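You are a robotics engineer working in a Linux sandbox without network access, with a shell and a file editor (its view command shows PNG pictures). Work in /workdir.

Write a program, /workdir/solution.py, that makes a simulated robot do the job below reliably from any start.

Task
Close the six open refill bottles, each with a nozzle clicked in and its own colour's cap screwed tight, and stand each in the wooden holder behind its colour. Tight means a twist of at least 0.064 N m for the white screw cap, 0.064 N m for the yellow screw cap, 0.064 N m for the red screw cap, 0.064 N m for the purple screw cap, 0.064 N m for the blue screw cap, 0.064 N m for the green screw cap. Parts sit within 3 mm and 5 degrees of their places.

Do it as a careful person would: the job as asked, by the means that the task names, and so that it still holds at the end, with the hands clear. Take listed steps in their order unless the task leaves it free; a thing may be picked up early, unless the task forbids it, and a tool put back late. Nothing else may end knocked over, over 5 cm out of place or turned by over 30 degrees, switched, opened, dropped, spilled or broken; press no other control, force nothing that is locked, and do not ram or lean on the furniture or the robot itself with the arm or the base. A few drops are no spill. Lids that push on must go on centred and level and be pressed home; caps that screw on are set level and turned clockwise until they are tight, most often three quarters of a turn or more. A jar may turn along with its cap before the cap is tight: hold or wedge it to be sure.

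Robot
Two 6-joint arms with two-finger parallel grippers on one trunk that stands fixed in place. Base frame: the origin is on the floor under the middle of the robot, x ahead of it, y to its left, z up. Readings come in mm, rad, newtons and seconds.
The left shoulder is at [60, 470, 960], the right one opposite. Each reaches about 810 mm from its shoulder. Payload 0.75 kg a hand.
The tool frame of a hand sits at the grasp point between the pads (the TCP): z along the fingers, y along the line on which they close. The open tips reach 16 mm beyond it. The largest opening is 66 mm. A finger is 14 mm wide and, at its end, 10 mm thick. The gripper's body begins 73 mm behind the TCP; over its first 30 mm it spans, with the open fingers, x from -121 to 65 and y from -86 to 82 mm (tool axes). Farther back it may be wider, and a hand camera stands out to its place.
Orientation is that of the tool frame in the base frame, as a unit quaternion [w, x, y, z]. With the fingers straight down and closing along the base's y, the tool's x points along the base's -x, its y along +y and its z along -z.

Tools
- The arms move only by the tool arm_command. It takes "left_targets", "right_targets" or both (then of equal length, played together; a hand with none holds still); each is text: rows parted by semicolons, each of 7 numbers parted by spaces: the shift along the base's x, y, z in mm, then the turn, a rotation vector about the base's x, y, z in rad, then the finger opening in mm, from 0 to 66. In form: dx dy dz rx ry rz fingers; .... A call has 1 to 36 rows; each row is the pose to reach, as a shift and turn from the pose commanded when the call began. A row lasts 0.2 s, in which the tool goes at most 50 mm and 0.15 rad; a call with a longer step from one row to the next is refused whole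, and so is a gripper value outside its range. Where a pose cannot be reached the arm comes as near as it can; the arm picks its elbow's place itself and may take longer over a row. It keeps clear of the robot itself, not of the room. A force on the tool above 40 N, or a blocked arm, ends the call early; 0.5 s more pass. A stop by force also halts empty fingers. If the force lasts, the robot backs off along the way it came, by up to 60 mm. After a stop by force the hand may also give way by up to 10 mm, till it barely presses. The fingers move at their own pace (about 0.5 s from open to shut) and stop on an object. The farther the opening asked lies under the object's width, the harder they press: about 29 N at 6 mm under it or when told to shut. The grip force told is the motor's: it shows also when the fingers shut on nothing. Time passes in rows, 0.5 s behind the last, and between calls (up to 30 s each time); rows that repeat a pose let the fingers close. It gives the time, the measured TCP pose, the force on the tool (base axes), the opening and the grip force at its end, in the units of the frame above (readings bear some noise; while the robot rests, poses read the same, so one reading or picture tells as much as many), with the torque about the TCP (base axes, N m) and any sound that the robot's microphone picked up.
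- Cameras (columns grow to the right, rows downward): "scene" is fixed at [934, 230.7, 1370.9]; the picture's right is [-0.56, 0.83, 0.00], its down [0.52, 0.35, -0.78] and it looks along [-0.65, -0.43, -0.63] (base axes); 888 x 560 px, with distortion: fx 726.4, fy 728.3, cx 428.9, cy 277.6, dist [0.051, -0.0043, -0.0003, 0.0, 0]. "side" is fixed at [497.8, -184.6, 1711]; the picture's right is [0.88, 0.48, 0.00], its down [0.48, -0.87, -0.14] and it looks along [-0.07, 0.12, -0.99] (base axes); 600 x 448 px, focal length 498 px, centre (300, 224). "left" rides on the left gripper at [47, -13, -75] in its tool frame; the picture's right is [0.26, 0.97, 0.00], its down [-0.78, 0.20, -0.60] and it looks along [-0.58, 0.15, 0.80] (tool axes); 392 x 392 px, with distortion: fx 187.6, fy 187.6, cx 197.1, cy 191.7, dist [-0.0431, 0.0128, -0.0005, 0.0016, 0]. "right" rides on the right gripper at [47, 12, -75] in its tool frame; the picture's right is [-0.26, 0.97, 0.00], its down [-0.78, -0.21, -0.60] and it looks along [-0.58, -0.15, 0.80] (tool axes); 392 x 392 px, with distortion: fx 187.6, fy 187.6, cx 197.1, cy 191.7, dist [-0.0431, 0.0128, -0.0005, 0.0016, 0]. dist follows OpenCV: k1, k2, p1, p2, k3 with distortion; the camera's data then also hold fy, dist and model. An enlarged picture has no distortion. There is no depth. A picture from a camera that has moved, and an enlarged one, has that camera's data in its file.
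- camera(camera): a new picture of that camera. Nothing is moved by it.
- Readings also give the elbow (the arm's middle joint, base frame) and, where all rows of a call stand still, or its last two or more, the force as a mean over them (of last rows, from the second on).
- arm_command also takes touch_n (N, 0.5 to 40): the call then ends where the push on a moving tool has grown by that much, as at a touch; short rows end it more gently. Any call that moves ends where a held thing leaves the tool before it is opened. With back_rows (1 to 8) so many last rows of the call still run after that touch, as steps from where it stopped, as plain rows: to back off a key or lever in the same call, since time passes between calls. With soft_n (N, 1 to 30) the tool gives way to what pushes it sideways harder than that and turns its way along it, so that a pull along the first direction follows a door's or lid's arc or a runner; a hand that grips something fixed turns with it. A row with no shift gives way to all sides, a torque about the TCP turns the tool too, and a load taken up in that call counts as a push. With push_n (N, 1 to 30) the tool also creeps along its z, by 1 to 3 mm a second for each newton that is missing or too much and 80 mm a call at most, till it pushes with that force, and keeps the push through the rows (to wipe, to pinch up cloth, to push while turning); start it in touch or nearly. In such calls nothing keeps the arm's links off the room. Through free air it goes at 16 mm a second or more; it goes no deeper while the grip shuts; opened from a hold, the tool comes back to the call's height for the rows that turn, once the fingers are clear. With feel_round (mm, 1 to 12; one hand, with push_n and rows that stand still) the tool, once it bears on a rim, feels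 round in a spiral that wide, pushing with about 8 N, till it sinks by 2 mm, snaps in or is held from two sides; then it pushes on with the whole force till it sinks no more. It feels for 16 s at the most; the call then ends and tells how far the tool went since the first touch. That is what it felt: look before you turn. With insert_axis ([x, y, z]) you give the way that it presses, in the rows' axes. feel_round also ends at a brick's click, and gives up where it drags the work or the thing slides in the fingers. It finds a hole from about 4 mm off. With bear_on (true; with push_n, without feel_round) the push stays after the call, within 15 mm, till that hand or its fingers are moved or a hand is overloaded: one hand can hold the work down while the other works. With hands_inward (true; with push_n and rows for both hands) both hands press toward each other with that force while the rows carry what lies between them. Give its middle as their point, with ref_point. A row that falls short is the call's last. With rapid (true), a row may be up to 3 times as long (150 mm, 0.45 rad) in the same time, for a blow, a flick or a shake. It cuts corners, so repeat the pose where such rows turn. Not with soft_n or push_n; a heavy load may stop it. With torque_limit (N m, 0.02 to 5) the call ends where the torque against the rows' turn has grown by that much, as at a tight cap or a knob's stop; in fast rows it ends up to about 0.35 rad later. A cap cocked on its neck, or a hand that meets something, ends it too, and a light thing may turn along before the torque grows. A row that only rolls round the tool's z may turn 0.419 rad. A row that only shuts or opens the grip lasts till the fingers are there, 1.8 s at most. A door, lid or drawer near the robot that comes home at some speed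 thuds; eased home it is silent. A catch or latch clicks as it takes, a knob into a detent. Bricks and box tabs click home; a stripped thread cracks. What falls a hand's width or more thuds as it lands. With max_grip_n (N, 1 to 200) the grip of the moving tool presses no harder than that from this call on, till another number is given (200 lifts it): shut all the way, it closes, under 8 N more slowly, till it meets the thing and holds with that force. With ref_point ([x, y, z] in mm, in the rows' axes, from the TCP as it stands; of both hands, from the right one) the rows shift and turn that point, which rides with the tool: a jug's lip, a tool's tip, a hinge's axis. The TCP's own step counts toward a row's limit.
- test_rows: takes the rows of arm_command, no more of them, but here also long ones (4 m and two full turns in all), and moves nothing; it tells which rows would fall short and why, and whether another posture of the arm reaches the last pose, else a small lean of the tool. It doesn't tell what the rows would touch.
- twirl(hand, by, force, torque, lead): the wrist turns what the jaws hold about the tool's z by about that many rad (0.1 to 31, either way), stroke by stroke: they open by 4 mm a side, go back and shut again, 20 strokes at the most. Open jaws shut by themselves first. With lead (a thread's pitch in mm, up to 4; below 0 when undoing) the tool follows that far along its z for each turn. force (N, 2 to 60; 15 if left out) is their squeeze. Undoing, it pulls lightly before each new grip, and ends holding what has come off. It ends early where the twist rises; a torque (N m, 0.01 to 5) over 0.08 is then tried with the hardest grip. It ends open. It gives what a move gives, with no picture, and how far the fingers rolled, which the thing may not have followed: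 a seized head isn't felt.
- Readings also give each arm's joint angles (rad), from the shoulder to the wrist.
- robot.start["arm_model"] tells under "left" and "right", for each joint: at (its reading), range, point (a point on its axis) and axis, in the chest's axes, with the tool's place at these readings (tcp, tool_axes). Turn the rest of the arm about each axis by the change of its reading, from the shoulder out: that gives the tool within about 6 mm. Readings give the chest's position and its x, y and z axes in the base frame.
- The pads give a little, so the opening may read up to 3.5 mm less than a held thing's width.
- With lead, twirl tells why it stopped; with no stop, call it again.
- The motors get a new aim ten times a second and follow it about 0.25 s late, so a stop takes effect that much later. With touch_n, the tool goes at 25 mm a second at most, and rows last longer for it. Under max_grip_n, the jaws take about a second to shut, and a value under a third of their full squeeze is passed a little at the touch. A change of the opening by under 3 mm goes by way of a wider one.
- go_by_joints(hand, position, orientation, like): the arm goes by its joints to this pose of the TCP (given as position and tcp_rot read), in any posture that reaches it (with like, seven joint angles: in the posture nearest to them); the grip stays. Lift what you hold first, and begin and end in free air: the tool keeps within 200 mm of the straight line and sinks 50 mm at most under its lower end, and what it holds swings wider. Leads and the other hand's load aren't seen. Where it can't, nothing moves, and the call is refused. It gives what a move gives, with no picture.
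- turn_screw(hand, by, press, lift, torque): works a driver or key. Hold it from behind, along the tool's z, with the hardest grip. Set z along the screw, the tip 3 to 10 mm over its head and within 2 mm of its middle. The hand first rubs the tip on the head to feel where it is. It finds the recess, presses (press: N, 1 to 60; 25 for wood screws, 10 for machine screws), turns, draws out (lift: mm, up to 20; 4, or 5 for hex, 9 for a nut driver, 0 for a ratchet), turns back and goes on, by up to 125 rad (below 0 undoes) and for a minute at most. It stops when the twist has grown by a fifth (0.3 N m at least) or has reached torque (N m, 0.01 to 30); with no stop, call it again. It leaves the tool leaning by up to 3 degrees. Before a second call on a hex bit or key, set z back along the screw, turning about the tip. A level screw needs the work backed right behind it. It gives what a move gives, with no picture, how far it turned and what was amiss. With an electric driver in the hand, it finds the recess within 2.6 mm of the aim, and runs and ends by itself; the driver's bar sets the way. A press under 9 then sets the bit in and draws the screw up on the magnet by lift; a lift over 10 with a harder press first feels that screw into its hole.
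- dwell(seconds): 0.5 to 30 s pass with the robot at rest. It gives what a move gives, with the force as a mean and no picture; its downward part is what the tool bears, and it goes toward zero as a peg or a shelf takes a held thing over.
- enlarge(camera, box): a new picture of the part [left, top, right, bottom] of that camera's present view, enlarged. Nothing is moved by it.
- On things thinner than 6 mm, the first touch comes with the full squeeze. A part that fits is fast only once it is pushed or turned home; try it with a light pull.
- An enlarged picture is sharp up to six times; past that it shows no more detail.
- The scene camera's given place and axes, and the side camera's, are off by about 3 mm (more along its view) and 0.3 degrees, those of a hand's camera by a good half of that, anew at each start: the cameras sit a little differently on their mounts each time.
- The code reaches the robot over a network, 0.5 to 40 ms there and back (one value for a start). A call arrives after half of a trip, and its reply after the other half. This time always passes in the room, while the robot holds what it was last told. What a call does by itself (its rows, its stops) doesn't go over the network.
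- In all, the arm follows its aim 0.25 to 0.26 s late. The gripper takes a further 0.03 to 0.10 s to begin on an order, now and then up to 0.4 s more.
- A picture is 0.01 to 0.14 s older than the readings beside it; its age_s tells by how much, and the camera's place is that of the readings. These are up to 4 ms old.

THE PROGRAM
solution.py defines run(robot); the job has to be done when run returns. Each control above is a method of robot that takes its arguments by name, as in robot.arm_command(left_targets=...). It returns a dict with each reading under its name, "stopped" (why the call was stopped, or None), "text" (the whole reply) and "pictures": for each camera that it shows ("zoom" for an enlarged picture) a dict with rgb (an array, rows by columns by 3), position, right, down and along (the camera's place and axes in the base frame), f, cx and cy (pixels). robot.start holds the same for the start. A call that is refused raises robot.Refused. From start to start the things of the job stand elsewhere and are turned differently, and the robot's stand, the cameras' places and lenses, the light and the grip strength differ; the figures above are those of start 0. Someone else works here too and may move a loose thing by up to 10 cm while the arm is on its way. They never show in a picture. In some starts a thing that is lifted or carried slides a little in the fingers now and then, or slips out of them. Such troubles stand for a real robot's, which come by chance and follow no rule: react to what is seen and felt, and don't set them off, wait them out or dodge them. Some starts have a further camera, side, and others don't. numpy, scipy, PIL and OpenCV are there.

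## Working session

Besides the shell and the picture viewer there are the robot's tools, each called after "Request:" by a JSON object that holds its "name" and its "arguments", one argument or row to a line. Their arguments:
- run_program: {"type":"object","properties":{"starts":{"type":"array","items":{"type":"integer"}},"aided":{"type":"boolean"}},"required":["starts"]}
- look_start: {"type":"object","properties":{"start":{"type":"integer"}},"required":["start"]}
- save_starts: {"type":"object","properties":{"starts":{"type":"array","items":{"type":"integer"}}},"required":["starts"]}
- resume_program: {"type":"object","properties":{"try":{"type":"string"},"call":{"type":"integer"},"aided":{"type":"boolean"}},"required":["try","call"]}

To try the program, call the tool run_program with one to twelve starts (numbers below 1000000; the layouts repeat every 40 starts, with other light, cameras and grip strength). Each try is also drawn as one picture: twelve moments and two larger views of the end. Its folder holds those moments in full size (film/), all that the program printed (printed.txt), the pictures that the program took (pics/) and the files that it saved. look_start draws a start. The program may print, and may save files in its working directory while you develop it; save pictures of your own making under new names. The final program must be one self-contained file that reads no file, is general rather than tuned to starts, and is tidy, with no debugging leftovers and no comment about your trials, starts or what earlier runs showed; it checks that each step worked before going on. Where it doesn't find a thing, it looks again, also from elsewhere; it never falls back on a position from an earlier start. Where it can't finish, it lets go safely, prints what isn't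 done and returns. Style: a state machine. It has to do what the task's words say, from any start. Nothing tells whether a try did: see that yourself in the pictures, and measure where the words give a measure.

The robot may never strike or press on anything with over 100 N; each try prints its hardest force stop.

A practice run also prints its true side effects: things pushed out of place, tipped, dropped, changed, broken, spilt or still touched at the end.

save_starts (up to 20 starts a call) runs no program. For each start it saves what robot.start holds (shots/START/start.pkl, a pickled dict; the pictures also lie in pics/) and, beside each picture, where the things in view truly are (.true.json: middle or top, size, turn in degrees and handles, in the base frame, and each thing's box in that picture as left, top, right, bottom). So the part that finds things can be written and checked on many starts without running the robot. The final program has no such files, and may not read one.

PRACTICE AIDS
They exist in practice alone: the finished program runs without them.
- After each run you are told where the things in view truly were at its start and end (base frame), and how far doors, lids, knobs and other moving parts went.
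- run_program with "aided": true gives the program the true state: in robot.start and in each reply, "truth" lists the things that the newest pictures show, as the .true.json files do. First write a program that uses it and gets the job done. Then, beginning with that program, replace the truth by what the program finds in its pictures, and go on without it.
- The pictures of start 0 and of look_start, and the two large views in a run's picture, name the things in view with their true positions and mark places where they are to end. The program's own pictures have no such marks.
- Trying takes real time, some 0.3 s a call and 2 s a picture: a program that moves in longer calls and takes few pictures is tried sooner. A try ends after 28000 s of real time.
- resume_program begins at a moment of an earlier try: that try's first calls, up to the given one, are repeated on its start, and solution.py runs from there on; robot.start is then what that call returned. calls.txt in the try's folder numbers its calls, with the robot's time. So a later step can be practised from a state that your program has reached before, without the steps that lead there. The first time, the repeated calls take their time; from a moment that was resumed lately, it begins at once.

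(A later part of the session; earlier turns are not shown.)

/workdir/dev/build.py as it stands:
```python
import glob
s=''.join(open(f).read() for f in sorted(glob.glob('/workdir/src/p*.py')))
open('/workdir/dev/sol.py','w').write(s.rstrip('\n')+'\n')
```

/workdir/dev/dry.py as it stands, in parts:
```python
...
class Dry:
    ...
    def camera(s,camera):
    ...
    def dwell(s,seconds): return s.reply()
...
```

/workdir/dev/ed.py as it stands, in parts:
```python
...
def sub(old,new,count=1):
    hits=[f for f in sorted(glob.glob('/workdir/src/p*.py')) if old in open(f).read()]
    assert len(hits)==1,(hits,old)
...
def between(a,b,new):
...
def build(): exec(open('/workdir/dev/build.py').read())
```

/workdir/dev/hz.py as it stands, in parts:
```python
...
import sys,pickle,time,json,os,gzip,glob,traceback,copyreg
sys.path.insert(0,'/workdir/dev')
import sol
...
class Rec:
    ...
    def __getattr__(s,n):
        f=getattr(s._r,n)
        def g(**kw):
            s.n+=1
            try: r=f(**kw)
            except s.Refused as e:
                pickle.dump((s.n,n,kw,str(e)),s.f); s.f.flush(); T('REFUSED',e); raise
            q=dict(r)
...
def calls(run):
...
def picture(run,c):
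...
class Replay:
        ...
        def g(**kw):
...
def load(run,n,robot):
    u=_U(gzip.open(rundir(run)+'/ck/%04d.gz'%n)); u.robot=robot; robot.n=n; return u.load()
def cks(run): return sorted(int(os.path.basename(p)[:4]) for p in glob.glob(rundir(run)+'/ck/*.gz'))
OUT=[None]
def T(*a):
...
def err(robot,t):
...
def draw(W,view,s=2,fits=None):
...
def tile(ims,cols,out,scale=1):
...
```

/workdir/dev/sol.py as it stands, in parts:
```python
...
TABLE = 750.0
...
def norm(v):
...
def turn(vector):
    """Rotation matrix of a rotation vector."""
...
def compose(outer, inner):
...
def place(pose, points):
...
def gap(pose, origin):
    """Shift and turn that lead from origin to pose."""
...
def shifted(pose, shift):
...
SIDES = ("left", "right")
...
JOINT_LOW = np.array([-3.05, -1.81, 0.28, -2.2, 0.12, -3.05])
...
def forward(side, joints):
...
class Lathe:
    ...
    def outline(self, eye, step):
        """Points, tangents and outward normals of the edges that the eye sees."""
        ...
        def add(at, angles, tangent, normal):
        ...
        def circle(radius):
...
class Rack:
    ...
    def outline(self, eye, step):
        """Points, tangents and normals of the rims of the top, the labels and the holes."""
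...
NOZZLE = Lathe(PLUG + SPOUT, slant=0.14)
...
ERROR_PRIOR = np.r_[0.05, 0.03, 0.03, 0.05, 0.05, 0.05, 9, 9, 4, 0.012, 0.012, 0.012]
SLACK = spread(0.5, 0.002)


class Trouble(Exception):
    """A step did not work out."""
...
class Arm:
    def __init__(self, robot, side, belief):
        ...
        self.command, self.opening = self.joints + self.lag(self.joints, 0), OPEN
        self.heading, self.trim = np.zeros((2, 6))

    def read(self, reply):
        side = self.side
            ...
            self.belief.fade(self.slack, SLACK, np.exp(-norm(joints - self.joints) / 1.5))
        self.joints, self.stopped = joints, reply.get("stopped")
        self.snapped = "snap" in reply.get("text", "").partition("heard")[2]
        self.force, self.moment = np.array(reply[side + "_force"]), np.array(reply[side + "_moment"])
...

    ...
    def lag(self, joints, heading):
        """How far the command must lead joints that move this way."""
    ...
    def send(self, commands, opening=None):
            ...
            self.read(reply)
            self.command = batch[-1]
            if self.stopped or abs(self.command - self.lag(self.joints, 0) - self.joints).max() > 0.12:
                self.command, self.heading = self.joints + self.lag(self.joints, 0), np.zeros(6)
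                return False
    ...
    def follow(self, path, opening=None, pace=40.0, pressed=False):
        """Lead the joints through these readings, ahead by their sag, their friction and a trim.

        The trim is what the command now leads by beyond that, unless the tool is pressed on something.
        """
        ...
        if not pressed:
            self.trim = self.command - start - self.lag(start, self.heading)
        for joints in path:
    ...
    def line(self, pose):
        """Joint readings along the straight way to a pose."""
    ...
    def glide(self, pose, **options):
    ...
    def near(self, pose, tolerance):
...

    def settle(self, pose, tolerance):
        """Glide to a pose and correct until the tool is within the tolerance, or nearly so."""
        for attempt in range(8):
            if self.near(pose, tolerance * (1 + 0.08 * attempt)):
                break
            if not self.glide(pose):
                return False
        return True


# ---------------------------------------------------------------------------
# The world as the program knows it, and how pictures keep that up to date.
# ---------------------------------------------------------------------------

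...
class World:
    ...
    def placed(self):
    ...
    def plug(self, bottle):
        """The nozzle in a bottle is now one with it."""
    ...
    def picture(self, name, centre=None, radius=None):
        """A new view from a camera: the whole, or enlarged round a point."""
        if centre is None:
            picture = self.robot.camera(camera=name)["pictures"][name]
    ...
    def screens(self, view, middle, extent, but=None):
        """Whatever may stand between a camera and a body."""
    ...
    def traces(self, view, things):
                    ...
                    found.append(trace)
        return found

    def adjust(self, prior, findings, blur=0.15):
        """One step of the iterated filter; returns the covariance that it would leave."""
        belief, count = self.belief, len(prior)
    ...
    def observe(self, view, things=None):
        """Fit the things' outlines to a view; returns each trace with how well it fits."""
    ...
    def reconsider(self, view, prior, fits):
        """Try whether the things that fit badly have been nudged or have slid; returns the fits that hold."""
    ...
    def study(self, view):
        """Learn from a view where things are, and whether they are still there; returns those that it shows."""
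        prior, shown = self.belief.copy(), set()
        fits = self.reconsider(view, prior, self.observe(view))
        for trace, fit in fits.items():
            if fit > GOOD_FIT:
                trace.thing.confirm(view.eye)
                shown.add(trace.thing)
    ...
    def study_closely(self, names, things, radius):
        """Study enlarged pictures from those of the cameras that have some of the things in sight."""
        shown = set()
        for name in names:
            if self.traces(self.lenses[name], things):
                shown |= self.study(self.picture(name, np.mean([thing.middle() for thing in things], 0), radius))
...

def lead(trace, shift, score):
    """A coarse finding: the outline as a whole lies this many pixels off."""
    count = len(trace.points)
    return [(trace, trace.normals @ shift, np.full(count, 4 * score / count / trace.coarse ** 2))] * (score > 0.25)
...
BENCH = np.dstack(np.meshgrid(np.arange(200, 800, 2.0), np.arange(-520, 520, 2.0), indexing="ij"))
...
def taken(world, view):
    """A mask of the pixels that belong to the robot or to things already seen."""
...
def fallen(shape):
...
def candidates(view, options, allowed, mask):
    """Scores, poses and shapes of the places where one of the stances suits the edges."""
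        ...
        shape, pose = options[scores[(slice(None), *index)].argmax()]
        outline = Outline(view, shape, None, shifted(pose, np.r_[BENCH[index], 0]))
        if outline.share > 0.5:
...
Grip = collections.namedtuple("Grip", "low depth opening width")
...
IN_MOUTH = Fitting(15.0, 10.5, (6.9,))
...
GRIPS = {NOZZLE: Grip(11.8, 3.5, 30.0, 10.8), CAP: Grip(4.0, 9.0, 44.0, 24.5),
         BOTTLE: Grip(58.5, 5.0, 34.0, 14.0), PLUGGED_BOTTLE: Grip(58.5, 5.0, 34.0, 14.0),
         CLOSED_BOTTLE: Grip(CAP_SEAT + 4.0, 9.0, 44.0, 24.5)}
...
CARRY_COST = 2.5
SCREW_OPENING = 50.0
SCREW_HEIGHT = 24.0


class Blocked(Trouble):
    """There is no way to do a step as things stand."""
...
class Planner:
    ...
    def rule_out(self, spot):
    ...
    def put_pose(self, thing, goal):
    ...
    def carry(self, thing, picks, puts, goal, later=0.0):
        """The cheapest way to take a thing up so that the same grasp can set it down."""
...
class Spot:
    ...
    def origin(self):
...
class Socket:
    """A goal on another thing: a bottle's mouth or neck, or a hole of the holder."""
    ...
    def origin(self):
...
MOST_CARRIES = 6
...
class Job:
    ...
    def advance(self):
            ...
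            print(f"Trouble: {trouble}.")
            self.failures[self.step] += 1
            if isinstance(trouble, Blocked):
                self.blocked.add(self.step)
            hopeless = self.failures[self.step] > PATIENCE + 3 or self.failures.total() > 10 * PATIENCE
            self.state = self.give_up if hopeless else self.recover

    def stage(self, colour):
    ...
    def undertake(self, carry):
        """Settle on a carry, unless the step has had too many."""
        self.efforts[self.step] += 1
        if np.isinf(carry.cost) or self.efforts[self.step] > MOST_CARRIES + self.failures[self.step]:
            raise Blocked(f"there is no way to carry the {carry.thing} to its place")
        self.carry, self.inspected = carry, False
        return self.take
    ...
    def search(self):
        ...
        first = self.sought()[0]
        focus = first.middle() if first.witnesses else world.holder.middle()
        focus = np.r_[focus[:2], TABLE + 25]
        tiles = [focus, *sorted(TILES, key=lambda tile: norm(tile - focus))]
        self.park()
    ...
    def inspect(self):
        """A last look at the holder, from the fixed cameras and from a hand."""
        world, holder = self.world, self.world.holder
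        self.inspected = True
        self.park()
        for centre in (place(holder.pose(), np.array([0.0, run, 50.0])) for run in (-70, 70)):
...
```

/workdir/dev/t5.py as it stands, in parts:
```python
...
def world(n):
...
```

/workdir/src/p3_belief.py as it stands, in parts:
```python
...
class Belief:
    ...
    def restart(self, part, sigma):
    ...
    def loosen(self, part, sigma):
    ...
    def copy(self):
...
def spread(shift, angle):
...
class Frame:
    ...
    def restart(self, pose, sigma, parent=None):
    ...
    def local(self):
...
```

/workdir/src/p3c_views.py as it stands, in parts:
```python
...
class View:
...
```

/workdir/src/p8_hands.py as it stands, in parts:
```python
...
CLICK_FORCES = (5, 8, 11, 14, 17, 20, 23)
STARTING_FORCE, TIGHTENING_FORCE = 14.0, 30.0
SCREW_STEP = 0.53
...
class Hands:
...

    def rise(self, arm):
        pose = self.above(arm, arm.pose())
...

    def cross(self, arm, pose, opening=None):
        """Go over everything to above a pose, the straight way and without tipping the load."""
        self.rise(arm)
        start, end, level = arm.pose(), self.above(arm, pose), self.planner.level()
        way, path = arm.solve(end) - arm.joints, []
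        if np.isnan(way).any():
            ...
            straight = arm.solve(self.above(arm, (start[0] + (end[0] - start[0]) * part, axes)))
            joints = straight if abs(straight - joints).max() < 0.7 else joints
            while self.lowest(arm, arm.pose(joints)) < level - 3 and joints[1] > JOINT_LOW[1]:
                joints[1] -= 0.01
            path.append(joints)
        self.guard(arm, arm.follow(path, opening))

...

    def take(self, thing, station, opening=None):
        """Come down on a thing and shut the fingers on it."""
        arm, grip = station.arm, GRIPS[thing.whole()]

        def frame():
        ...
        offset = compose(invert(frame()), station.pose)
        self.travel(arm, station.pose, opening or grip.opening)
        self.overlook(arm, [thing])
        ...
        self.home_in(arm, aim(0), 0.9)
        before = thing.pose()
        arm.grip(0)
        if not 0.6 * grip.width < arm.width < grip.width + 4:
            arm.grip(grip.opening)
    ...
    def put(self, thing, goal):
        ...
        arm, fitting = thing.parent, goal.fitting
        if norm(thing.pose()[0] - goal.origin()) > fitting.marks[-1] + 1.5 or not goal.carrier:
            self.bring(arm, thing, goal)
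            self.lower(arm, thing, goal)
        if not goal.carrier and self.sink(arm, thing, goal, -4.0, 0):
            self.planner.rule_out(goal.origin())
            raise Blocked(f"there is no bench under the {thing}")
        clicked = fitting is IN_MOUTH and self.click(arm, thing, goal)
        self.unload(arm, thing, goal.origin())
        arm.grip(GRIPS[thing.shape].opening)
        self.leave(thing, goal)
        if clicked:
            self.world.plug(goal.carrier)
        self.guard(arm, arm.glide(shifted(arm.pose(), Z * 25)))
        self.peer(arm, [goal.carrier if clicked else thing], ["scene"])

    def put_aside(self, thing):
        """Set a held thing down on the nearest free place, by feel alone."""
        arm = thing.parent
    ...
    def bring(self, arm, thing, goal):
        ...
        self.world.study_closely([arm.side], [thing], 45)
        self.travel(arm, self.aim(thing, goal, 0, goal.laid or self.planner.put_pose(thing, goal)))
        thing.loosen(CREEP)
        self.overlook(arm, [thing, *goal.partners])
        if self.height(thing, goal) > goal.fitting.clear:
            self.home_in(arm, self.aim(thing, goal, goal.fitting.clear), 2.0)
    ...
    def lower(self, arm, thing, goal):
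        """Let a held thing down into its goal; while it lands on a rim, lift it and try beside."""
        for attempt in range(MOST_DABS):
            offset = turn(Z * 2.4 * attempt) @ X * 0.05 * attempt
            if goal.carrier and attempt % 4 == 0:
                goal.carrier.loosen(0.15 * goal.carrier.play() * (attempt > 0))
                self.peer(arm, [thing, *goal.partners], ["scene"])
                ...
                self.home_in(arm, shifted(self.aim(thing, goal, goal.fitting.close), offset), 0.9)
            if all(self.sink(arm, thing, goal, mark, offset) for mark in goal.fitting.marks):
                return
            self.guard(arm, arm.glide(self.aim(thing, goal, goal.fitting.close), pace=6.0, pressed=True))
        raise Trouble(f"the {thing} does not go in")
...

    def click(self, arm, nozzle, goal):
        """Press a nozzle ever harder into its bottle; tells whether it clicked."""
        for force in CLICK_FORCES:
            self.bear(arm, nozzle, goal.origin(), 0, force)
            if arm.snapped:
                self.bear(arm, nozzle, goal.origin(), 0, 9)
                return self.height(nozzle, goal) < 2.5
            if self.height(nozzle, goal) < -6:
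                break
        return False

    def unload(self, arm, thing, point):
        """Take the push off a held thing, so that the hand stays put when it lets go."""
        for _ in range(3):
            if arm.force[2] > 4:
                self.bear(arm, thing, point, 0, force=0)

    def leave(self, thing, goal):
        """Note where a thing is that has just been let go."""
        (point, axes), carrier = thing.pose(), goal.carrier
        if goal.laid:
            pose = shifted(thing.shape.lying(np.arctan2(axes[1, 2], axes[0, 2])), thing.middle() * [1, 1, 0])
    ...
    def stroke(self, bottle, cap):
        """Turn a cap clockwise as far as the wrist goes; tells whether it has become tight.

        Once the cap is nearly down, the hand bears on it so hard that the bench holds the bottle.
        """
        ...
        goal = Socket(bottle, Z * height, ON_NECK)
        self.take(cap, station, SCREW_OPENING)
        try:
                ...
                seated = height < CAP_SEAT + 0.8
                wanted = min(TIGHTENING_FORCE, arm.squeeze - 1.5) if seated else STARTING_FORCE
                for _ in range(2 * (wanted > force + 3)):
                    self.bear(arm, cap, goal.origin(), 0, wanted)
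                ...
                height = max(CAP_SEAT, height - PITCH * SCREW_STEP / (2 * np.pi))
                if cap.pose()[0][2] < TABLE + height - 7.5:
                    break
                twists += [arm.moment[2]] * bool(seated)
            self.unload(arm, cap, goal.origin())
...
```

```bash
cd /workdir; cat dev/x30.py; grep -h "settle" runs/031_start*/trace.txt | awk '{print int($NF+100.5)-100}' | sort -n | uniq -c | awk '{printf "%s:%s ",$2,$1}'; diff <(cat src/p*.py) /tmp/sol_031.py | head -5
```

```text
from hz import *
def run(robot):
    R=Rec(robot); OUT[0]=open('trace.txt','w')
    job=load('029_3',316,R); W,H,P=job.world,job.hands,job.planner
    b,c=W.bottles['red'],W.caps['red']
    def yaw():
        R.camera(camera='scene'); a,k=true_of(R,b),true_of(R,c); return (k[2]-a[2])%360,a[2],a[1]
    def say(*a): T('X',*a); print(*a)
    def steps(arm,force,roll,n,label,each=False):
        goal=Socket(b,Z*CAP_SEAT,ON_NECK); m=[];f=[]
        for _ in range(2): H.bear(arm,c,goal.origin(),0,force)
        for _ in range(n):
            H.bear(arm,c,goal.origin(),0,force,roll=roll); m.append(arm.moment[2]); f.append(arm.force[2])
        say(label,force,'mz',np.array(m),'mean %.3f'%np.mean(m),'fz %.1f'%np.mean(f),'yaw',yaw(),'z %.1f'%(c.pose()[0][2]-TABLE),'w',arm.width,arm.squeeze,'q5 %.2f'%arm.joints[5])
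    def release(arm):
        H.unload(arm,c,Socket(b,Z*CAP_SEAT,ON_NECK).origin())
        arm.grip(SCREW_OPENING); c.restart((Z*CAP_SEAT,np.eye(3)),spread([.3,.3,.5],[.02,.02,0]),b); b.loosen(b.play())
        arm.glide(shifted(arm.pose(),Z*20)); H.peer(arm,[c,b],['scene'])
    st=P.screw_station(b,c); arm=st.arm
    H.travel(arm,st.pose,50)
    for roll in (0.53,-0.53):
        m=[]
        for _ in range(9): arm.push(np.zeros(6),arm.force[2],roll); m.append(arm.moment[2])
        say('free',roll,np.array(m),'mean %.3f'%np.mean(m),'still',R.dwell(seconds=2)[arm.side+'_moment'])
    H.take(c,P.screw_station(b,c),50); say('start',yaw())
    steps(arm,14,0.53,9,'cw')
    for F in (6,9,12,15,18): steps(arm,F,-0.4,1,'ccw')
    steps(arm,25,0.53,4,'cw')
    for F in (9,12,15,18,21,25): steps(arm,F,-0.4,1,'ccw')
    steps(arm,14,0.53,4,'cw')
    release(arm)
    st=P.screw_station(b,c); st=st._replace(pose=shifted(st.pose,Z*20.5))
    GRIPS[CAP]=GRIPS[CAP]._replace(width=15.0); old=GRIPS[CAP]
    try: H.take(c,st,50)
    except Trouble as e: say(e)
    say('knob w',arm.width,yaw())
    steps(arm,20,0.53,3,'cw knob'); steps(arm,27,0.53,3,'cw knob'); steps(arm,33,0.53,3,'cw knob')
    for F in (15,20,25,29,33): steps(arm,F,-0.4,1,'ccw knob')
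    steps(arm,33,0.53,4,'cw knob')
    release(arm)
-3:27 -2:180 -1:207 0:233 1:571 2:139 3:11 4:5 5:6 6:2 7:1 9:2 10:2 12:1 14:1 16:1 20:1 30:1 417c417
<         self.placed = self.seen = self.shaky = False
---
>         self.placed = self.seen = False
440,442c440
```

```bash
cd /workdir/dev; cat > /tmp/e2.py <<'E'
import sys; sys.path.insert(0,'/workdir/dev')
from ed import *
# readings stay fresh
sub('''        self.heading, self.trim = np.zeros((2, 6))
''','''        self.heading, self.trim = np.zeros((2, 6))
        self.reached = self.joints
''')
sub('''        self.joints, self.stopped = joints, reply.get("stopped")
''','''        self.joints, self.stopped, self.fresh = joints, reply.get("stopped"), True
''')
sub('''            self.command = batch[-1]
            if self.stopped or abs(self.command - self.lag(self.joints, 0) - self.joints).max() > 0.12:
''','''            self.command, self.reached = batch[-1], self.joints
            meant = self.command - self.lag(self.joints, 0)
            short = norm(forward(self.side, meant)[0] - forward(self.side, self.joints)[0])
            if self.stopped or short > 45 or abs(meant - self.joints).max() > 0.3:
''')
sub('''        The trim is what the command now leads by beyond that, unless the tool is pressed on something.''',
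'''        The trim is what the last command led by beyond that, unless the tool is pressed on something.''')
sub('''self.trim = self.command - start - self.lag(start, self.heading)''','''self.trim = self.command - self.reached - self.lag(self.reached, self.heading)''')
sub('''        """A new view from a camera: the whole, or enlarged round a point."""
''','''        """A new view from a camera, whole or enlarged round a point; arms creep, so their readings are renewed."""
        if not any(arm.fresh for arm in self.arms.values()):
            reply = self.robot.dwell(seconds=0.5)
            for arm in self.arms.values():
                arm.read(reply)
''')
sub('''        fits = self.reconsider(view, prior, self.observe(view))
''','''        fits = self.reconsider(view, prior, self.observe(view))
        for arm in self.arms.values():
            arm.fresh = False
''')
between('''        shown = set()
        for name in names:
            if self.traces(self.lenses[name], things):''','''

def lead(''','''        centre = np.mean([thing.middle() for thing in things], 0)
        views = [self.picture(name, centre, radius) for name in names if self.traces(self.lenses[name], things)]
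        return set().union(*map(self.study, views))
''')
# settle does not press
sub('''SLACK = spread(0.5, 0.002)
''','''SLACK = spread(0.5, 0.002)
TOUCH = 6.0
''')
between('''    def settle(self, pose, tolerance):''','''

# -----''','''    def settle(self, pose, tolerance):
        """Glide to a pose and correct until the tool is within the tolerance, but stay above what it lands on."""
        landed = False
        for attempt in range(8):
            if self.near(pose, tolerance * (1 + 0.08 * attempt)) and not landed:
                break
            if not self.glide(pose, pressed=landed):
                return False
            rest = self.pose()[0][2] - pose[0][2]
            landed = self.force[2] > TOUCH and rest > -1
            pose = shifted(pose, Z * (rest + 1.5) * landed)
        return True
''')
# rise
between('''    def rise(self, arm):''','''    def cross(''','''    def swung_up(self, arm, joints):
        """These joint readings, with the shoulder raised till hand and load are clear of everything."""
        joints, level = joints.copy(), self.planner.level()
        while self.lowest(arm, arm.pose(joints)) < level - 3 and joints[1] > JOINT_LOW[1]:
            joints[1] -= 0.01
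        return joints

    def rise(self, arm):
        """Go straight up; at the end of its reach, the arm swings up instead."""
        pose = self.above(arm, arm.pose())
        if pose[0][2] > arm.pose()[0][2] + 4:
            try:
                path = arm.line(pose)
            except Trouble:
                path = [self.swung_up(arm, arm.joints)]
            self.guard(arm, arm.follow(path))

''')
sub('''        start, end, level = arm.pose(), self.above(arm, pose), self.planner.level()
''','''        start, end = arm.pose(), self.above(arm, pose)
''')
between('''            joints = straight if abs(straight - joints).max() < 0.7 else joints
''','''        self.guard(arm, arm.follow(path, opening))''','''            path.append(self.swung_up(arm, straight if abs(straight - joints).max() < 0.7 else joints))
''')
# bring: plan anew when the hold has changed
between('''        self.travel(arm, self.aim(thing, goal, 0, goal.laid or self.planner.put_pose(thing, goal)))''','''        if self.height(thing, goal) > goal.fitting.clear:''','''        for _ in range(3):
            pose = self.aim(thing, goal, 0, goal.laid or self.planner.put_pose(thing, goal))
            self.travel(arm, pose)
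            thing.loosen(CREEP)
            self.overlook(arm, [thing, *goal.partners])
            if norm(gap(self.aim(thing, goal, 0, pose), pose) / spread(25, 0.1)) < 1:
                break
''')
# nozzle: the click decides
sub('''        self.placed = self.seen = self.shaky = False''','''        self.placed = self.seen = self.shaky = self.clicked = False''')
between('''        if norm(thing.pose()[0] - goal.origin()) > fitting.marks[-1] + 1.5 or not goal.carrier:''','''    def put_aside(''','''        if norm(thing.pose()[0] - goal.origin()) > fitting.marks[-1] + 1.5 or not goal.carrier:
            self.bring(arm, thing, goal)
            self.lower(arm, thing, goal)
        elif fitting is IN_MOUTH:
            self.click(arm, thing, goal)
        if not goal.carrier and self.sink(arm, thing, goal, -4.0, 0):
            self.planner.rule_out(goal.origin())
            raise Blocked(f"there is no bench under the {thing}")
        self.unload(arm, thing, goal.origin())
        arm.grip(GRIPS[thing.shape].opening)
        self.leave(thing, goal)
        if thing.clicked:
            self.world.plug(goal.carrier)
        self.guard(arm, arm.glide(shifted(arm.pose(), Z * 25)))
        self.peer(arm, [goal.carrier if thing.clicked else thing], ["scene"])

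''')
sub('''        """Let a held thing down into its goal; while it lands on a rim, lift it and try beside."""
''','''        """Let a held thing down into its goal; while it lands on a rim, lift it and try beside.

        A nozzle that is wedged feels like one on the rim, so now and then it is pressed all the same.
        """
''')
sub('''            if all(self.sink(arm, thing, goal, mark, offset) for mark in goal.fitting.marks):
                return
''','''            entered = all(self.sink(arm, thing, goal, mark, offset) for mark in goal.fitting.marks)
            if goal.fitting is IN_MOUTH and (entered or attempt % 2):
                entered = self.click(arm, thing, goal)
            if entered:
                return
''')
between('''    def click(self, arm, nozzle, goal):''','''    def unload(''','''    def click(self, arm, nozzle, goal):
        """Press a nozzle ever harder into its bottle; tells whether it went down."""
        for force in CLICK_FORCES:
            self.bear(arm, nozzle, goal.origin(), 0, force)
            if arm.snapped:
                self.bear(arm, nozzle, goal.origin(), 0, 9)
                nozzle.clicked = self.height(nozzle, goal) < 2.5
                break
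            if self.height(nozzle, goal) < -6:
                break
        self.unload(arm, nozzle, goal.origin())
        return nozzle.clicked or self.height(nozzle, goal) < 3

''')
# knob
sub('''SCREW_OPENING = 50.0
SCREW_HEIGHT = 24.0
''','''KNOB = Grip(28.0, 0.0, 34.0, 12.9)
SCREW_HEIGHT = KNOB.low + 15
''')
sub('''SCREW_OPENING''','''KNOB.opening''',0) if False else None
import glob
for f in glob.glob('/workdir/src/p*.py'):
    s=open(f).read(); s=s.replace('self.take(cap, station, SCREW_OPENING)','self.take(cap, station, KNOB)').replace('SCREW_OPENING','KNOB.opening'); open(f,'w').write(s)
sub('''    def take(self, thing, station, opening=None):
        """Come down on a thing and shut the fingers on it."""
        arm, grip = station.arm, GRIPS[thing.whole()]
''','''    def take(self, thing, station, grip=None):
        """Come down on a thing and shut the fingers on it."""
        arm, grip = station.arm, grip or GRIPS[thing.whole()]
''')
sub('opening or grip.opening)','grip.opening)')
sub('''                wanted = min(TIGHTENING_FORCE, arm.squeeze - 1.5) if seated else STARTING_FORCE
''','''                wanted = TIGHTENING_FORCE if seated else STARTING_FORCE
''')
sub('''                if cap.pose()[0][2] < TABLE + height - 7.5:
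                    break
''','')
sub('STARTING_FORCE, TIGHTENING_FORCE = 14.0, 30.0','STARTING_FORCE, TIGHTENING_FORCE = 14.0, 28.0')
sub('''        """Turn a cap clockwise as far as the wrist goes; tells whether it has become tight.

        Once the cap is nearly down, the hand bears on it so hard that the bench holds the bottle.''','''        """Turn a cap clockwise by its knob as far as the wrist goes; tells whether it has become tight.

        Once the cap is nearly down, the fingertips bear on its shoulder so hard that the bench holds the bottle.''')
# blocked steps do not use up patience
sub('''            self.failures[self.step] += 1
            if isinstance(trouble, Blocked):
                self.blocked.add(self.step)
''','''            if isinstance(trouble, Blocked):
                self.blocked.add(self.step)
            if self.world.held() or not isinstance(trouble, Blocked):
                self.failures[self.step] += 1
''')
sub('''        self.efforts[self.step] += 1
        if np.isinf(carry.cost) or self.efforts[self.step] > MOST_CARRIES + self.failures[self.step]:
            raise Blocked(f"there is no way to carry the {carry.thing} to its place")
''','''        if np.isinf(carry.cost) or self.efforts[self.step] >= MOST_CARRIES + self.failures[self.step]:
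            raise Blocked(f"there is no way to carry the {carry.thing} to its place")
        self.efforts[self.step] += 1
''')
build()
E
python3 /tmp/e2.py; python3 - <<'E'
s=open('/workdir/dev/hz.py').read()
s=s.replace('''u.robot=robot; robot.n=n; return u.load()''','''u.robot=robot; robot.n=n; job=u.load()
    for t in [*job.world.things,*job.world.caps.values()]:
        for k in ('shaky','clicked'): vars(t).setdefault(k,False)
    for a in job.world.arms.values(): vars(a).setdefault('reached',a.joints); vars(a).setdefault('fresh',True)
    return job''')
s=s.replace('''        def g(**kw):
            s.n+=1
            if s.n>s.stop''','''        def g(**kw):
            if n=='dwell' and s.c.get(s.n+1,[0,0])[1]!='dwell':
                return next(s.c[k][3] for k in range(s.n,0,-1) if 'left_position' in s.c[k][3])
            s.n+=1
            if s.n>s.stop''')
open('/workdir/dev/hz.py','w').write(s)
E
grep -n "KNOB" ../src/p*.py | cut -c1-160; python3 -c "import sol"; sed -n '/def overlook/,/def peer/p' ../src/p8_hands.py | head -3
```

```text
    def overlook(self, arm, things):
        """Before going down, check that nothing round the things has been moved."""
        world, missing = self.world, self.world.missing()Traceback (most recent call last):
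  File "/tmp/e2.py", line 46, in <module>
    between('''    def settle(self, pose, tolerance):''','''
    ~~~~~~~^^^^^^^^^^^^^^^^^^^^^^^^^^^^^^^^^^^^^^^^^^^^^^^^^
    
    
    ...<11 lines>...
            return True
            ^^^^^^^^^^^
    ''')
    ^^^^
  File "/workdir/dev/ed.py", line 9, in between
    s=open(hits[0]).read(); i=s.index(a); j=s.index(b,i+1) if b else len(s); open(hits[0],'w').write(s[:i]+new+s[j:])
                                            ~~~~~~~^^^^^^^
ValueError: substring not found
```

```bash
cd /workdir/dev; python3 - <<'E'
s=open('/tmp/e2.py').read()
i=s.index("between('''    def settle(self")
s="import sys; sys.path.insert(0,'/workdir/dev')\nfrom ed import *\n"+s[i:].replace("""''','''

# -----''','''    def settle""","""''',None,'''    def settle""",1).replace("""        return True
''')
# rise""","""        return True


''')
# rise""",1)
open('/tmp/e2b.py','w').write(s)
E
python3 /tmp/e2b.py; grep -n "KNOB" ../src/p*.py | cut -c1-160; python3 -c "import sol"; tail -22 ../src/p4_arm.py; sed -n '/def study_closely/,/^def lead/p' ../src/p5_sight.py
```

```text
../src/p7_plan.py:26:KNOB = Grip(28.0, 0.0, 34.0, 12.9)
../src/p7_plan.py:27:SCREW_HEIGHT = KNOB.low + 15
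../src/p7_plan.py:173:            ways = self.costs(arm, poses, KNOB.opening, self.balls(ignore), origin[2] + CAP_SEAT)[able]
../src/p8_hands.py:306:        self.take(cap, station, KNOB)
../src/p8_hands.py:319:            arm.grip(KNOB.opening)

    def glide(self, pose, **options):
        return self.follow(self.line(pose), **options)

    def near(self, pose, tolerance):
        miss = gap(self.pose(), pose)
        return norm(miss[:3] * [1, 1, 0.55]) < tolerance and norm(miss[3:]) < 0.02

    def settle(self, pose, tolerance):
        """Glide to a pose and correct until the tool is within the tolerance, but stay above what it lands on."""
        landed = False
        for attempt in range(8):
            if self.near(pose, tolerance * (1 + 0.08 * attempt)) and not landed:
                break
            if not self.glide(pose, pressed=landed):
                return False
            rest = self.pose()[0][2] - pose[0][2]
            landed = self.force[2] > TOUCH and rest > -1
            pose = shifted(pose, Z * (rest + 1.5) * landed)
        return True


    def study_closely(self, names, things, radius):
        """Study enlarged pictures from those of the cameras that have some of the things in sight."""
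        centre = np.mean([thing.middle() for thing in things], 0)
        views = [self.picture(name, centre, radius) for name in names if self.traces(self.lenses[name], things)]
        return set().union(*map(self.study, views))


def lead(trace, shift, score):
```

```bash
cd /workdir/dev; cat > /tmp/e3.py <<'E'
import sys; sys.path.insert(0,'/workdir/dev')
from ed import *
sub('''        before = thing.pose()
        arm.grip(0)
''','''        if not arm.near(aim(0), 3.0):
            raise Trouble(f"the fingers do not get down beside the {thing}")
        before = thing.pose()
        arm.grip(0)
''')
build()
E
python3 /tmp/e3.py; cat > d9.py <<'E'
from hz import *
run,c=sys.argv[1],int(sys.argv[2]); P=np.array(eval(sys.argv[3]),float); R=Replay(run); job=load(run,c,R); W=job.world; ims=[]
for n in range(c+1,int(sys.argv[4])):
    call=R.c[n]; r=call[3]
    if r.get('pictures'):
        r=picture(run,call); v=View(list(r['pictures'].values())[0],W.cameras[call[2]['camera']])
        if v.contains(v.pixels(P),20) and (P-v.eye)@v.axes[:,2]>0:
            W.study(v); mask=taken(W,v); allowed=norm(BENCH-P[:2])<40
            F=sorted(candidates(v,fallen(NOZZLE),allowed,mask),key=lambda f:-f[0])[:2]; im=draw(W,v,2); txt=[]
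            for s,pose,shape in F:
                o=Outline(v,shape,None,pose,W.screens(v,place(pose,shape.middle),shape.extent))
                txt.append('%.2f w%.2f %s'%(s,o.likeness('white')[0],place(pose,shape.middle).round()))
                for u in o.spots: cv2.circle(im,tuple(((u+.5)*2).astype(int).tolist()),1,(0,255,0),-1)
            print(n,call[2],'scale %.1f'%v.scale(P),'mask',sample(mask,v.pixels(P)[None,None]),txt)
            q=(v.pixels(P)*2).astype(int); ims.append(cv2.copyMakeBorder(im,150,150,150,150,0)[q[1]:q[1]+300,q[0]:q[0]+300])
    else:
        for s in SIDES:
            if s+'_targets' in call[2]: W.arms[s].read(r)
tile(ims,5,'/workdir/view/a.jpg')
E
python3 d9.py 031_57 25 '(445,-430,756)' 119
```

```text
36 {'camera': 'scene', 'box': [397, 284, 733, 496]} scale 2.2 mask [[1.]] []
41 {'camera': 'scene', 'box': [347, 331, 711, 560]} scale 2.0 mask [[1.]] []
45 {'camera': 'scene', 'box': [541, 256, 867, 462]} scale 2.2 mask [[1.]] []
46 {'camera': 'scene', 'box': [504, 326, 855, 548]} scale 2.1 mask [[1.]] []
52 {'camera': 'scene', 'box': [461, 320, 842, 560]} scale 1.9 mask [[1.]] []
82 {'camera': 'right', 'box': [140, 98, 296, 254]} scale 1.2 mask [[0.]] ['0.48 w1.00 [ 447. -421.  756.]', '0.39 w1.00 [ 445. -429.  756.]']
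106 {'camera': 'right', 'box': [138, 97, 296, 254]} scale 1.5 mask [[0.]] ['0.54 w1.00 [ 446. -429.  756.]', '0.27 w1.00 [ 446. -418.  756.]']
108 {'camera': 'right', 'box': [129, 76, 292, 239]} scale 1.3 mask [[0.]] ['0.46 w1.00 [ 446. -429.  756.]', '0.36 w1.00 [ 448. -417.  756.]']
```

View /workdir/view/a.jpg

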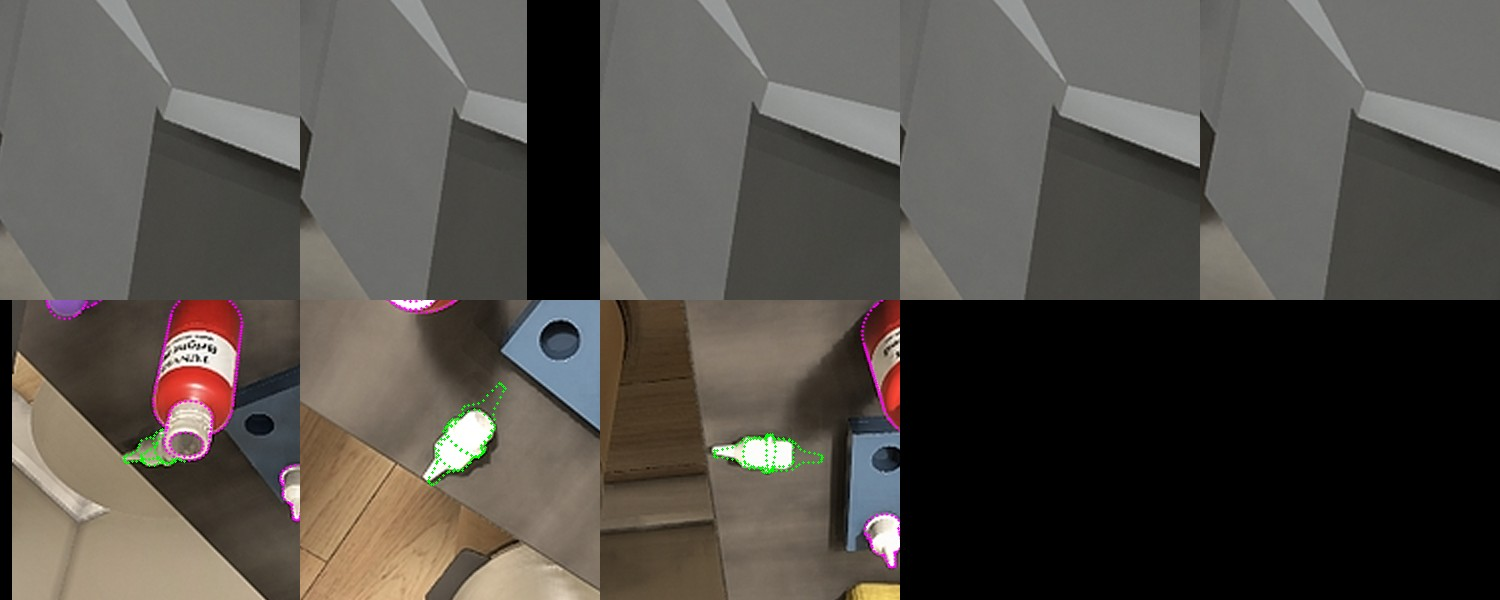

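```bash
cd /workdir/dev; cat > /tmp/e4.py <<'E'
import sys; sys.path.insert(0,'/workdir/dev')
from ed import *
between('''        outline = Outline(view, shape, None, shifted(pose, np.r_[BENCH[index], 0]))''','''    return found


def overlaps''','''        outlines = [Outline(view, shape, None, compose((np.r_[BENCH[index], 0], turn(Z * spin)), pose))
                    for spin in ((-0.1, 0, 0.1) if len(options) > 1 else (0,))]
        if all(outline.share > 0.5 for outline in outlines):
            found.append((*max((outline.slide(3) for outline in outlines), key=lambda entry: entry[0]), shape))
''')
sub('''        focus = first.middle() if first.witnesses else world.holder.middle()
        focus = np.r_[focus[:2], TABLE + 25]
''','''        kin = [first] if first.witnesses else [thing for thing in world.placed() if thing.kind == first.kind]
        focus = np.r_[np.mean([thing.middle()[:2] for thing in kin or [world.holder]], 0), TABLE + 25]
''')
sub('''        """A last look at the holder, from the fixed cameras and from a hand."""
        world, holder = self.world, self.world.holder
        self.inspected = True
''','''        """A last look at the holder, from the fixed cameras and from a hand; what was lost is sought again."""
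        world, holder = self.world, self.world.holder
        self.inspected = True
        self.lost.clear()
''')
build()
E
python3 /tmp/e4.py; python3 d9.py 031_57 25 '(445,-430,756)' 119 | tail -3;  awk '/^== 179 take/,/^== 277 /' ../runs/031_start56/trace.txt | cut -c1-150 | uniq -w 14 | grep -v "^  arm" | head -75
```

```text
82 {'camera': 'right', 'box': [140, 98, 296, 254]} scale 1.2 mask [[0.]] ['0.49 w1.00 [ 446. -421.  756.]', '0.47 w1.00 [ 445. -429.  756.]']
106 {'camera': 'right', 'box': [138, 97, 296, 254]} scale 1.5 mask [[0.]] ['0.74 w1.00 [ 445. -429.  756.]', '0.31 w1.00 [ 447. -417.  756.]']
108 {'camera': 'right', 'box': [129, 76, 292, 239]} scale 1.3 mask [[0.]] ['0.60 w1.00 [ 446. -430.  756.]', '0.36 w1.00 [ 448. -417.  756.]']
== 179 take ('blue', 'nozzle') t=268 real=791 cpu=129
  take nozzle right at [ 486. -286.  755.] tilt 8 q [0.36 0.59 1.69 0.13 0.76 2.33] cost 4.0
    pic 183 right f188 rB71~ bB86 wB87~ yC81 gC61~ pC0~ N55
    pic 184 scene f2047 H86~ rB86~ bB80 wB69 N70
    pic 185 right f304 rB70~ pC65~ N52
    pic 187 right f699 N73
   peer 
   settle 188 [ 0.07 -0.42  0.77] [ 0.03 -0.05  0.26] fz 1.1
    pic 189 right f576 N90
   peer 
   settle 189 [ 0.1  -0.34  0.8 ] [ 0.03 -0.05  0.26] fz 1.1
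   grip 190 0 w 10.9 28.4
== 190 deliver ('blue', 'nozzle') t=284 real=813 cpu=131
  put nozzle to blue bottle [ 403. -177.  812.]
    pic 192 right f411 rB86~ N93~
    pic 195 right f188 H56 rB82 yB59~ gB76 bB74 pB58 wB68 gC72 pC79 N90~ N0
    pic 196 scene f2047 H90~ rB78 gB87 bB81 wB68 yC74~ gC69~ bC87 pC76 wC74 N76~ N30
    pic 197 right f185 H49 rB80 yB42~ gB77 bB69 pB59 wB65 gC69 pC62 N77~ N0
PRINT Trouble: the nozzle is no longer where it was.
== 197 recover ('blue', 'nozzle') t=296 real=854 cpu=137
== 197 search ('blue', 'nozzle') t=296 real=854 cpu=137
    pic 198 scene f1809 H83~ rB84 bB86 wB76 yC60~ gC63~ bC87 pC82 N81~ N29
    pic 199 side f2154 rB81~ pC81 N23
    pic 201 right f464 rB86~ yC83 N89~
    pic 202 scene f1839 H84~ rB78 bB83 wB72 yC84 gC69 bC85 pC79 N37
    pic 203 side f2159 H73~ rB76 bB87 yC84
    pic 204 scene f1699 H83~ rB81 bB86 wB76 yC85 gC79 bC93 pC81 N36
    pic 205 side f2154 rB79 bB81~ yC73~
    pic 206 scene f1814 rB82 yC86 pC79 N34
    pic 207 side f2121 rB77 yC52~
    pic 208 scene f1980 rB79 bB79 wB67 yC86 gC72 bC89~ pC75~
    pic 209 side f2171 rB76 bB85 yC83 gC65
    pic 210 scene f1855 H82 rB79 gB83 bB85 pB75 wB68 yC85 gC74 bC91 pC73 wC75 N32
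    pic 211 side f2198 H72 rB75 gB93 bB89 wB61 yC81 gC76 bC77
    pic 212 scene f1675 rB83 bB77 yC91 pC79 N27
    pic 213 side f2121 rB78 yC45~
    pic 214 scene f1716 H90 rB81 yB89~ gB84 bB85 pB71 wB77 yC90 gC72 bC91 pC76 N34
    pic 215 side f2185 H73~ rB75 gB84 bB89 wB65 gC56~ bC79
    pic 216 scene f1954 rB81 yC85~ pC82 N32
    pic 217 side f2134 rB75 yC58~
    pic 218 scene f2000 rB80 gB87 bB83 pB75~ wB60~ yC86 gC70 bC89 wC71
    pic 219 side f2206 gB89 bB87 wB64 yC81 gC75 bC88 wC79
    pic 220 scene f1558 H80~ rB83 gB83 bB84 wB72 yC86 gC70 bC90 pC82 wC82~ N34
    pic 221 side f2147 
    pic 222 scene f1538 H81~ rB83 bB86 wB86~ yC87 gC79 pC84 N30
    pic 223 side f2105 
    pic 224 scene f1576 H87 rB85 yB92 gB85 bB86 pB73 wB67 rC88 yC89 gC73 bC84 pC79 wC80 N34
    pic 225 side f2185 H77~
    pic 226 scene f1886 H84 yB92 gB85 bB83 pB74 wB75 rC96 gC77 bC85 wC71
    pic 227 side f2242 H75 yB74 gB93 pB69 wB58 rC78 gC100~ bC90 wC79
    pic 228 scene f1750 H92 yB93 gB82 bB78 pB69 wB76 gC70 bC82
    pic 229 side f2238 H81 yB91~ gB93 pB67 wB79 rC100~ bC75~
    pic 230 scene f2026 yB88 gB77 pB73 rC91 yC72~ gC68 bC91 wC70
    pic 231 side f2242 yB77 gB91 pB71 rC84 bC80 wC77
    pic 232 scene f1416 H73~ rB85 gB88 bB82 wB78 yC90 gC85 bC94 pC80 wC74 N41
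    pic 233 side f2137 
    pic 234 scene f1397 H77~ rB84 bB88 wB74 yC90 gC77 bC95 pC83 N45
    pic 235 scene f4180 rB91~ pC78 N28
  world H:[2.8 0.2 0.1]t0/0w8 rB:[3.2 -0.1 0.1]t0/0w8 yB:[2.1 0.2 -0.1]t0/0w7 gB:[2.1 -0.2 0.0]t0/0w8 bB:[2.8 -0.1 0.1]t0/0w7 pB:[2.8 0.5 0.0]t0/0w7 w
== 235 deliver ('blue', 'nozzle') t=318 real=1419 cpu=281
  put nozzle to blue bottle [ 403. -177.  812.]
    pic 236 right f414 rB80~ yC68~ N86~
    pic 238 right f188 H53 rB83 yB71~ gB80 bB67 pB58 wB72 gC73 pC74 N95~ N0
    pic 239 scene f2054 H93~ rB80 gB85 bB84 wB68 yC42~ gC72~ bC83 pC78 wC74 N10~ N27
    pic 240 right f185 H53 rB79 yB70~ gB77 bB66 pB67 wB69 gC74 pC71 N86~ N0
PRINT Trouble: the nozzle is no longer where it was.
== 240 recover ('blue', 'nozzle') t=458 real=1453 cpu=287
== 240 search ('blue', 'nozzle') t=458 real=1453 cpu=287
    pic 241 scene f1809 H81~ rB83 bB84 wB71 yC58~ gC54~ bC90 pC82 N56~ N41
    pic 242 side f2154 pC80 N15
    pic 244 right f467 rB85~ yC88 N63~
    pic 245 scene f1839 H84~ rB83 bB83 wB71 yC85 gC70 bC84 pC76 N33
    pic 246 side f2171 H76~ rB77 bB83 yC80
    pic 247 scene f1704 H83~ rB84 bB86 wB77 yC88 gC74 bC88 pC79 N37
    pic 248 scene f4180 rB90~ pC78 N95
```

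```bash
cd /workdir/dev; python3 - <<'E'
from hz import *
C=calls('031_56'); last=None
for n in range(20,280):
    r=C[n][3]; x=[(x['centre'],x['tilt'],x['yaw']) for x in r.get('truth',[]) if 'nozzle' in x['name'] and x['centre'][2]<760]
    if x!=last and x: print(n,C[n][1],r.get('right_position'),x); last=x
for c in (33,179,197,235,277):
    R=Replay('031_56'); job=load('031_56',c,R); print(c,[(t.middle().round(1),np.degrees(np.arctan2(*t.pose()[1][1::-1,2])).round(),round(np.degrees(t.lean())),t.seen,len(t.witnesses)) for t in job.world.things if t.kind=='nozzle' and t.lies()])
E
```

```text
20 arm_command [318.3, -221.6, 969.2] [([412.0, -293.0, 756.0], 98, -44.0)]
33 []
179 []
197 []
235 []
277 [(array([ 409.2, -293.2,  756. ]), np.float64(-169.0), 98, True, 2)]
```

```bash
cd /workdir/dev; cat > x32.py <<'E'
from hz import *
def run(robot):
    R=Rec(robot); OUT[0]=open('trace.txt','w')
    job=load('031_45',191,R); W,H,P=job.world,job.hands,job.planner
    t,goal=job.carry.thing,job.carry.goal; arm=t.parent; b=goal.carrier
    def say(*a): T('X',*a); print(*a)
    def true():
        R.camera(camera='scene'); return [(x['centre'],x['tilt']) for x in R.tr if x['name'].startswith('white refill') or ('nozzle' in x['name'] and norm(np.array(x['centre'][:2])-[461,-129])<20)]
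    H.bring(arm,t,goal); H.peer(arm,[t,b],['scene']); say('brought',true())
    for off in ((3.5,0),(0,2.8),(-2.5,0)):
        g=Socket(b,goal.point+np.r_[off,0],IN_MOUTH)
        H.home_in(arm,H.aim(t,g,10.5),0.7)
        e=H.sink(arm,t,g,6.9,0); say(off,'sink',e,H.height(t,g),true())
        c=H.click(arm,t,g); say(off,'click',c,t.clicked,H.height(t,g),true())
        if c: break
        arm.glide(H.aim(t,g,12),pace=6.0,pressed=True); say('lifted',true())
        b.loosen(b.play()); H.peer(arm,[t,b],['scene']); say('local',t.local()[0],err(R,t),err(R,b))
    else:
        p,A=t.local(); t.restart((p,turn(Y*0.16)@A),np.zeros(6),arm)
        H.home_in(arm,H.aim(t,goal,10.5),0.7)
        e=H.sink(arm,t,goal,6.9,0); say('tilted sink',e,H.height(t,goal),true())
        c=H.click(arm,t,goal); say('tilted click',c,t.clicked,H.height(t,goal),true())
        arm.grip(30); arm.glide(shifted(arm.pose(),Z*25)); say('end',true())
E
cat > ../solution.py <<'E'
import sys; sys.path.insert(0,'/workdir/dev')
from x32 import run
E
```

```text
(no output)
```

Request:
{"name": "resume_program", "arguments": {
  "try": "031_start45",
  "call": 191,
  "aided": true
}}

```text
start 45: the program ran to its end; ended at 321 s after 27 calls; force stops 0; side effects: rb blue nozzle is still touched; picture: runs/032_start45/film.png
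truly, at the start (base frame, mm): wooden bottle holder middle [532.0, -18.0, 762.0], turned -89.0 degrees; white refill bottle middle [461.0, -129.0, 785.0], turned -104.0 degrees; yellow refill bottle middle [448.0, 57.0, 785.0], turned -113.0 degrees; red refill bottle middle [438.0, -266.0, 785.0], turned -94.0 degrees; purple refill bottle middle [459.0, 9.0, 785.0], turned -90.0 degrees; blue refill bottle middle [423.0, -185.0, 785.0], turned -105.0 degrees; green refill bottle middle [470.0, -78.0, 785.0], turned -77.0 degrees; dropper nozzle middle [507.0, -213.0, 770.0], turned -97.0 degrees; white screw cap middle [394.0, 4.0, 770.0], turned -97.0 degrees; dropper nozzle middle [503.0, -247.0, 770.0], turned -97.0 degrees; yellow screw cap middle [370.0, -179.0, 770.0], turned -110.0 degrees; dropper nozzle middle [499.0, -280.0, 770.0], turned -97.0 degrees; red screw cap middle [381.0, 130.0, 770.0], turned -85.0 degrees; dropper nozzle middle [541.0, -217.0, 770.0], turned -97.0 degrees; purple screw cap middle [448.0, -317.0, 770.0], turned -101.0 degrees; dropper nozzle middle [537.0, -251.0, 770.0], turned -97.0 degrees
truly, at the end (base frame, mm): wooden bottle holder middle [532.0, -18.0, 762.0], turned -89.0 degrees; white refill bottle middle [463.0, -128.0, 785.0], turned -104.0 degrees; yellow refill bottle middle [448.0, 55.0, 785.0], turned -113.0 degrees; red refill bottle middle [438.0, -267.0, 785.0], turned -94.0 degrees; purple refill bottle middle [457.0, 7.0, 785.0], turned -90.0 degrees; blue refill bottle middle [424.0, -186.0, 785.0], turned -105.0 degrees; green refill bottle middle [470.0, -78.0, 785.0], turned -77.0 degrees; dropper nozzle middle [498.0, -217.0, 770.0], turned -99.0 degrees; white screw cap middle [394.0, 4.0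, 770.0], turned -97.0 degrees; dropper nozzle middle [449.0, 55.0, 827.0], turned -171.0 degrees; yellow screw cap middle [370.0, -179.0, 770.0], turned -110.0 degrees; dropper nozzle middle [439.0, -267.0, 828.0], turned -110.0 degrees; red screw cap middle [381.0, 130.0, 770.0], turned -85.0 degrees; dropper nozzle middle [424.0, -186.0, 827.0], turned -136.0 degrees; purple screw cap middle [448.0, -317.0, 770.0], turned -101.0 degrees; dropper nozzle middle [464.0, -127.0, 828.0], turned -134.0 degrees
brought [([461.0, -129.0, 785.0], 0), ([461.0, -129.0, 839.0], 0)]
(3.5, 0) sink False 8.165506465359499 [([462.0, -128.0, 785.0], 2), ([466.0, -128.0, 835.0], 0)]
(3.5, 0) click True True 0.37206351669760807 [([463.0, -128.0, 785.0], 1), ([464.0, -127.0, 828.0], 1)]
```

```bash
cd /workdir/dev; cat > /tmp/e5.py <<'E'
import sys; sys.path.insert(0,'/workdir/dev')
from ed import *
sub('''        """Let a held thing down into its goal; while it lands on a rim, lift it and try beside.

        A nozzle that is wedged feels like one on the rim, so now and then it is pressed all the same.
        """
''','''        """Let a held thing down into its goal; while it lands on a rim, lift it and try beside.

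        A nozzle that has wedged feels like one on the rim, so it is pressed either way.
        """
''')
sub('''            if goal.fitting is IN_MOUTH and (entered or attempt % 2):
                entered = self.click(arm, thing, goal)
            if entered:
''','''            if self.click(arm, thing, goal) if goal.fitting is IN_MOUTH else entered:
''')
build()
E
python3 /tmp/e5.py; sed -i 's/((3.5,0),(0,2.8),(-2.5,0))/((0,5.5),)/' x32.py
```

```text
(no output)
```

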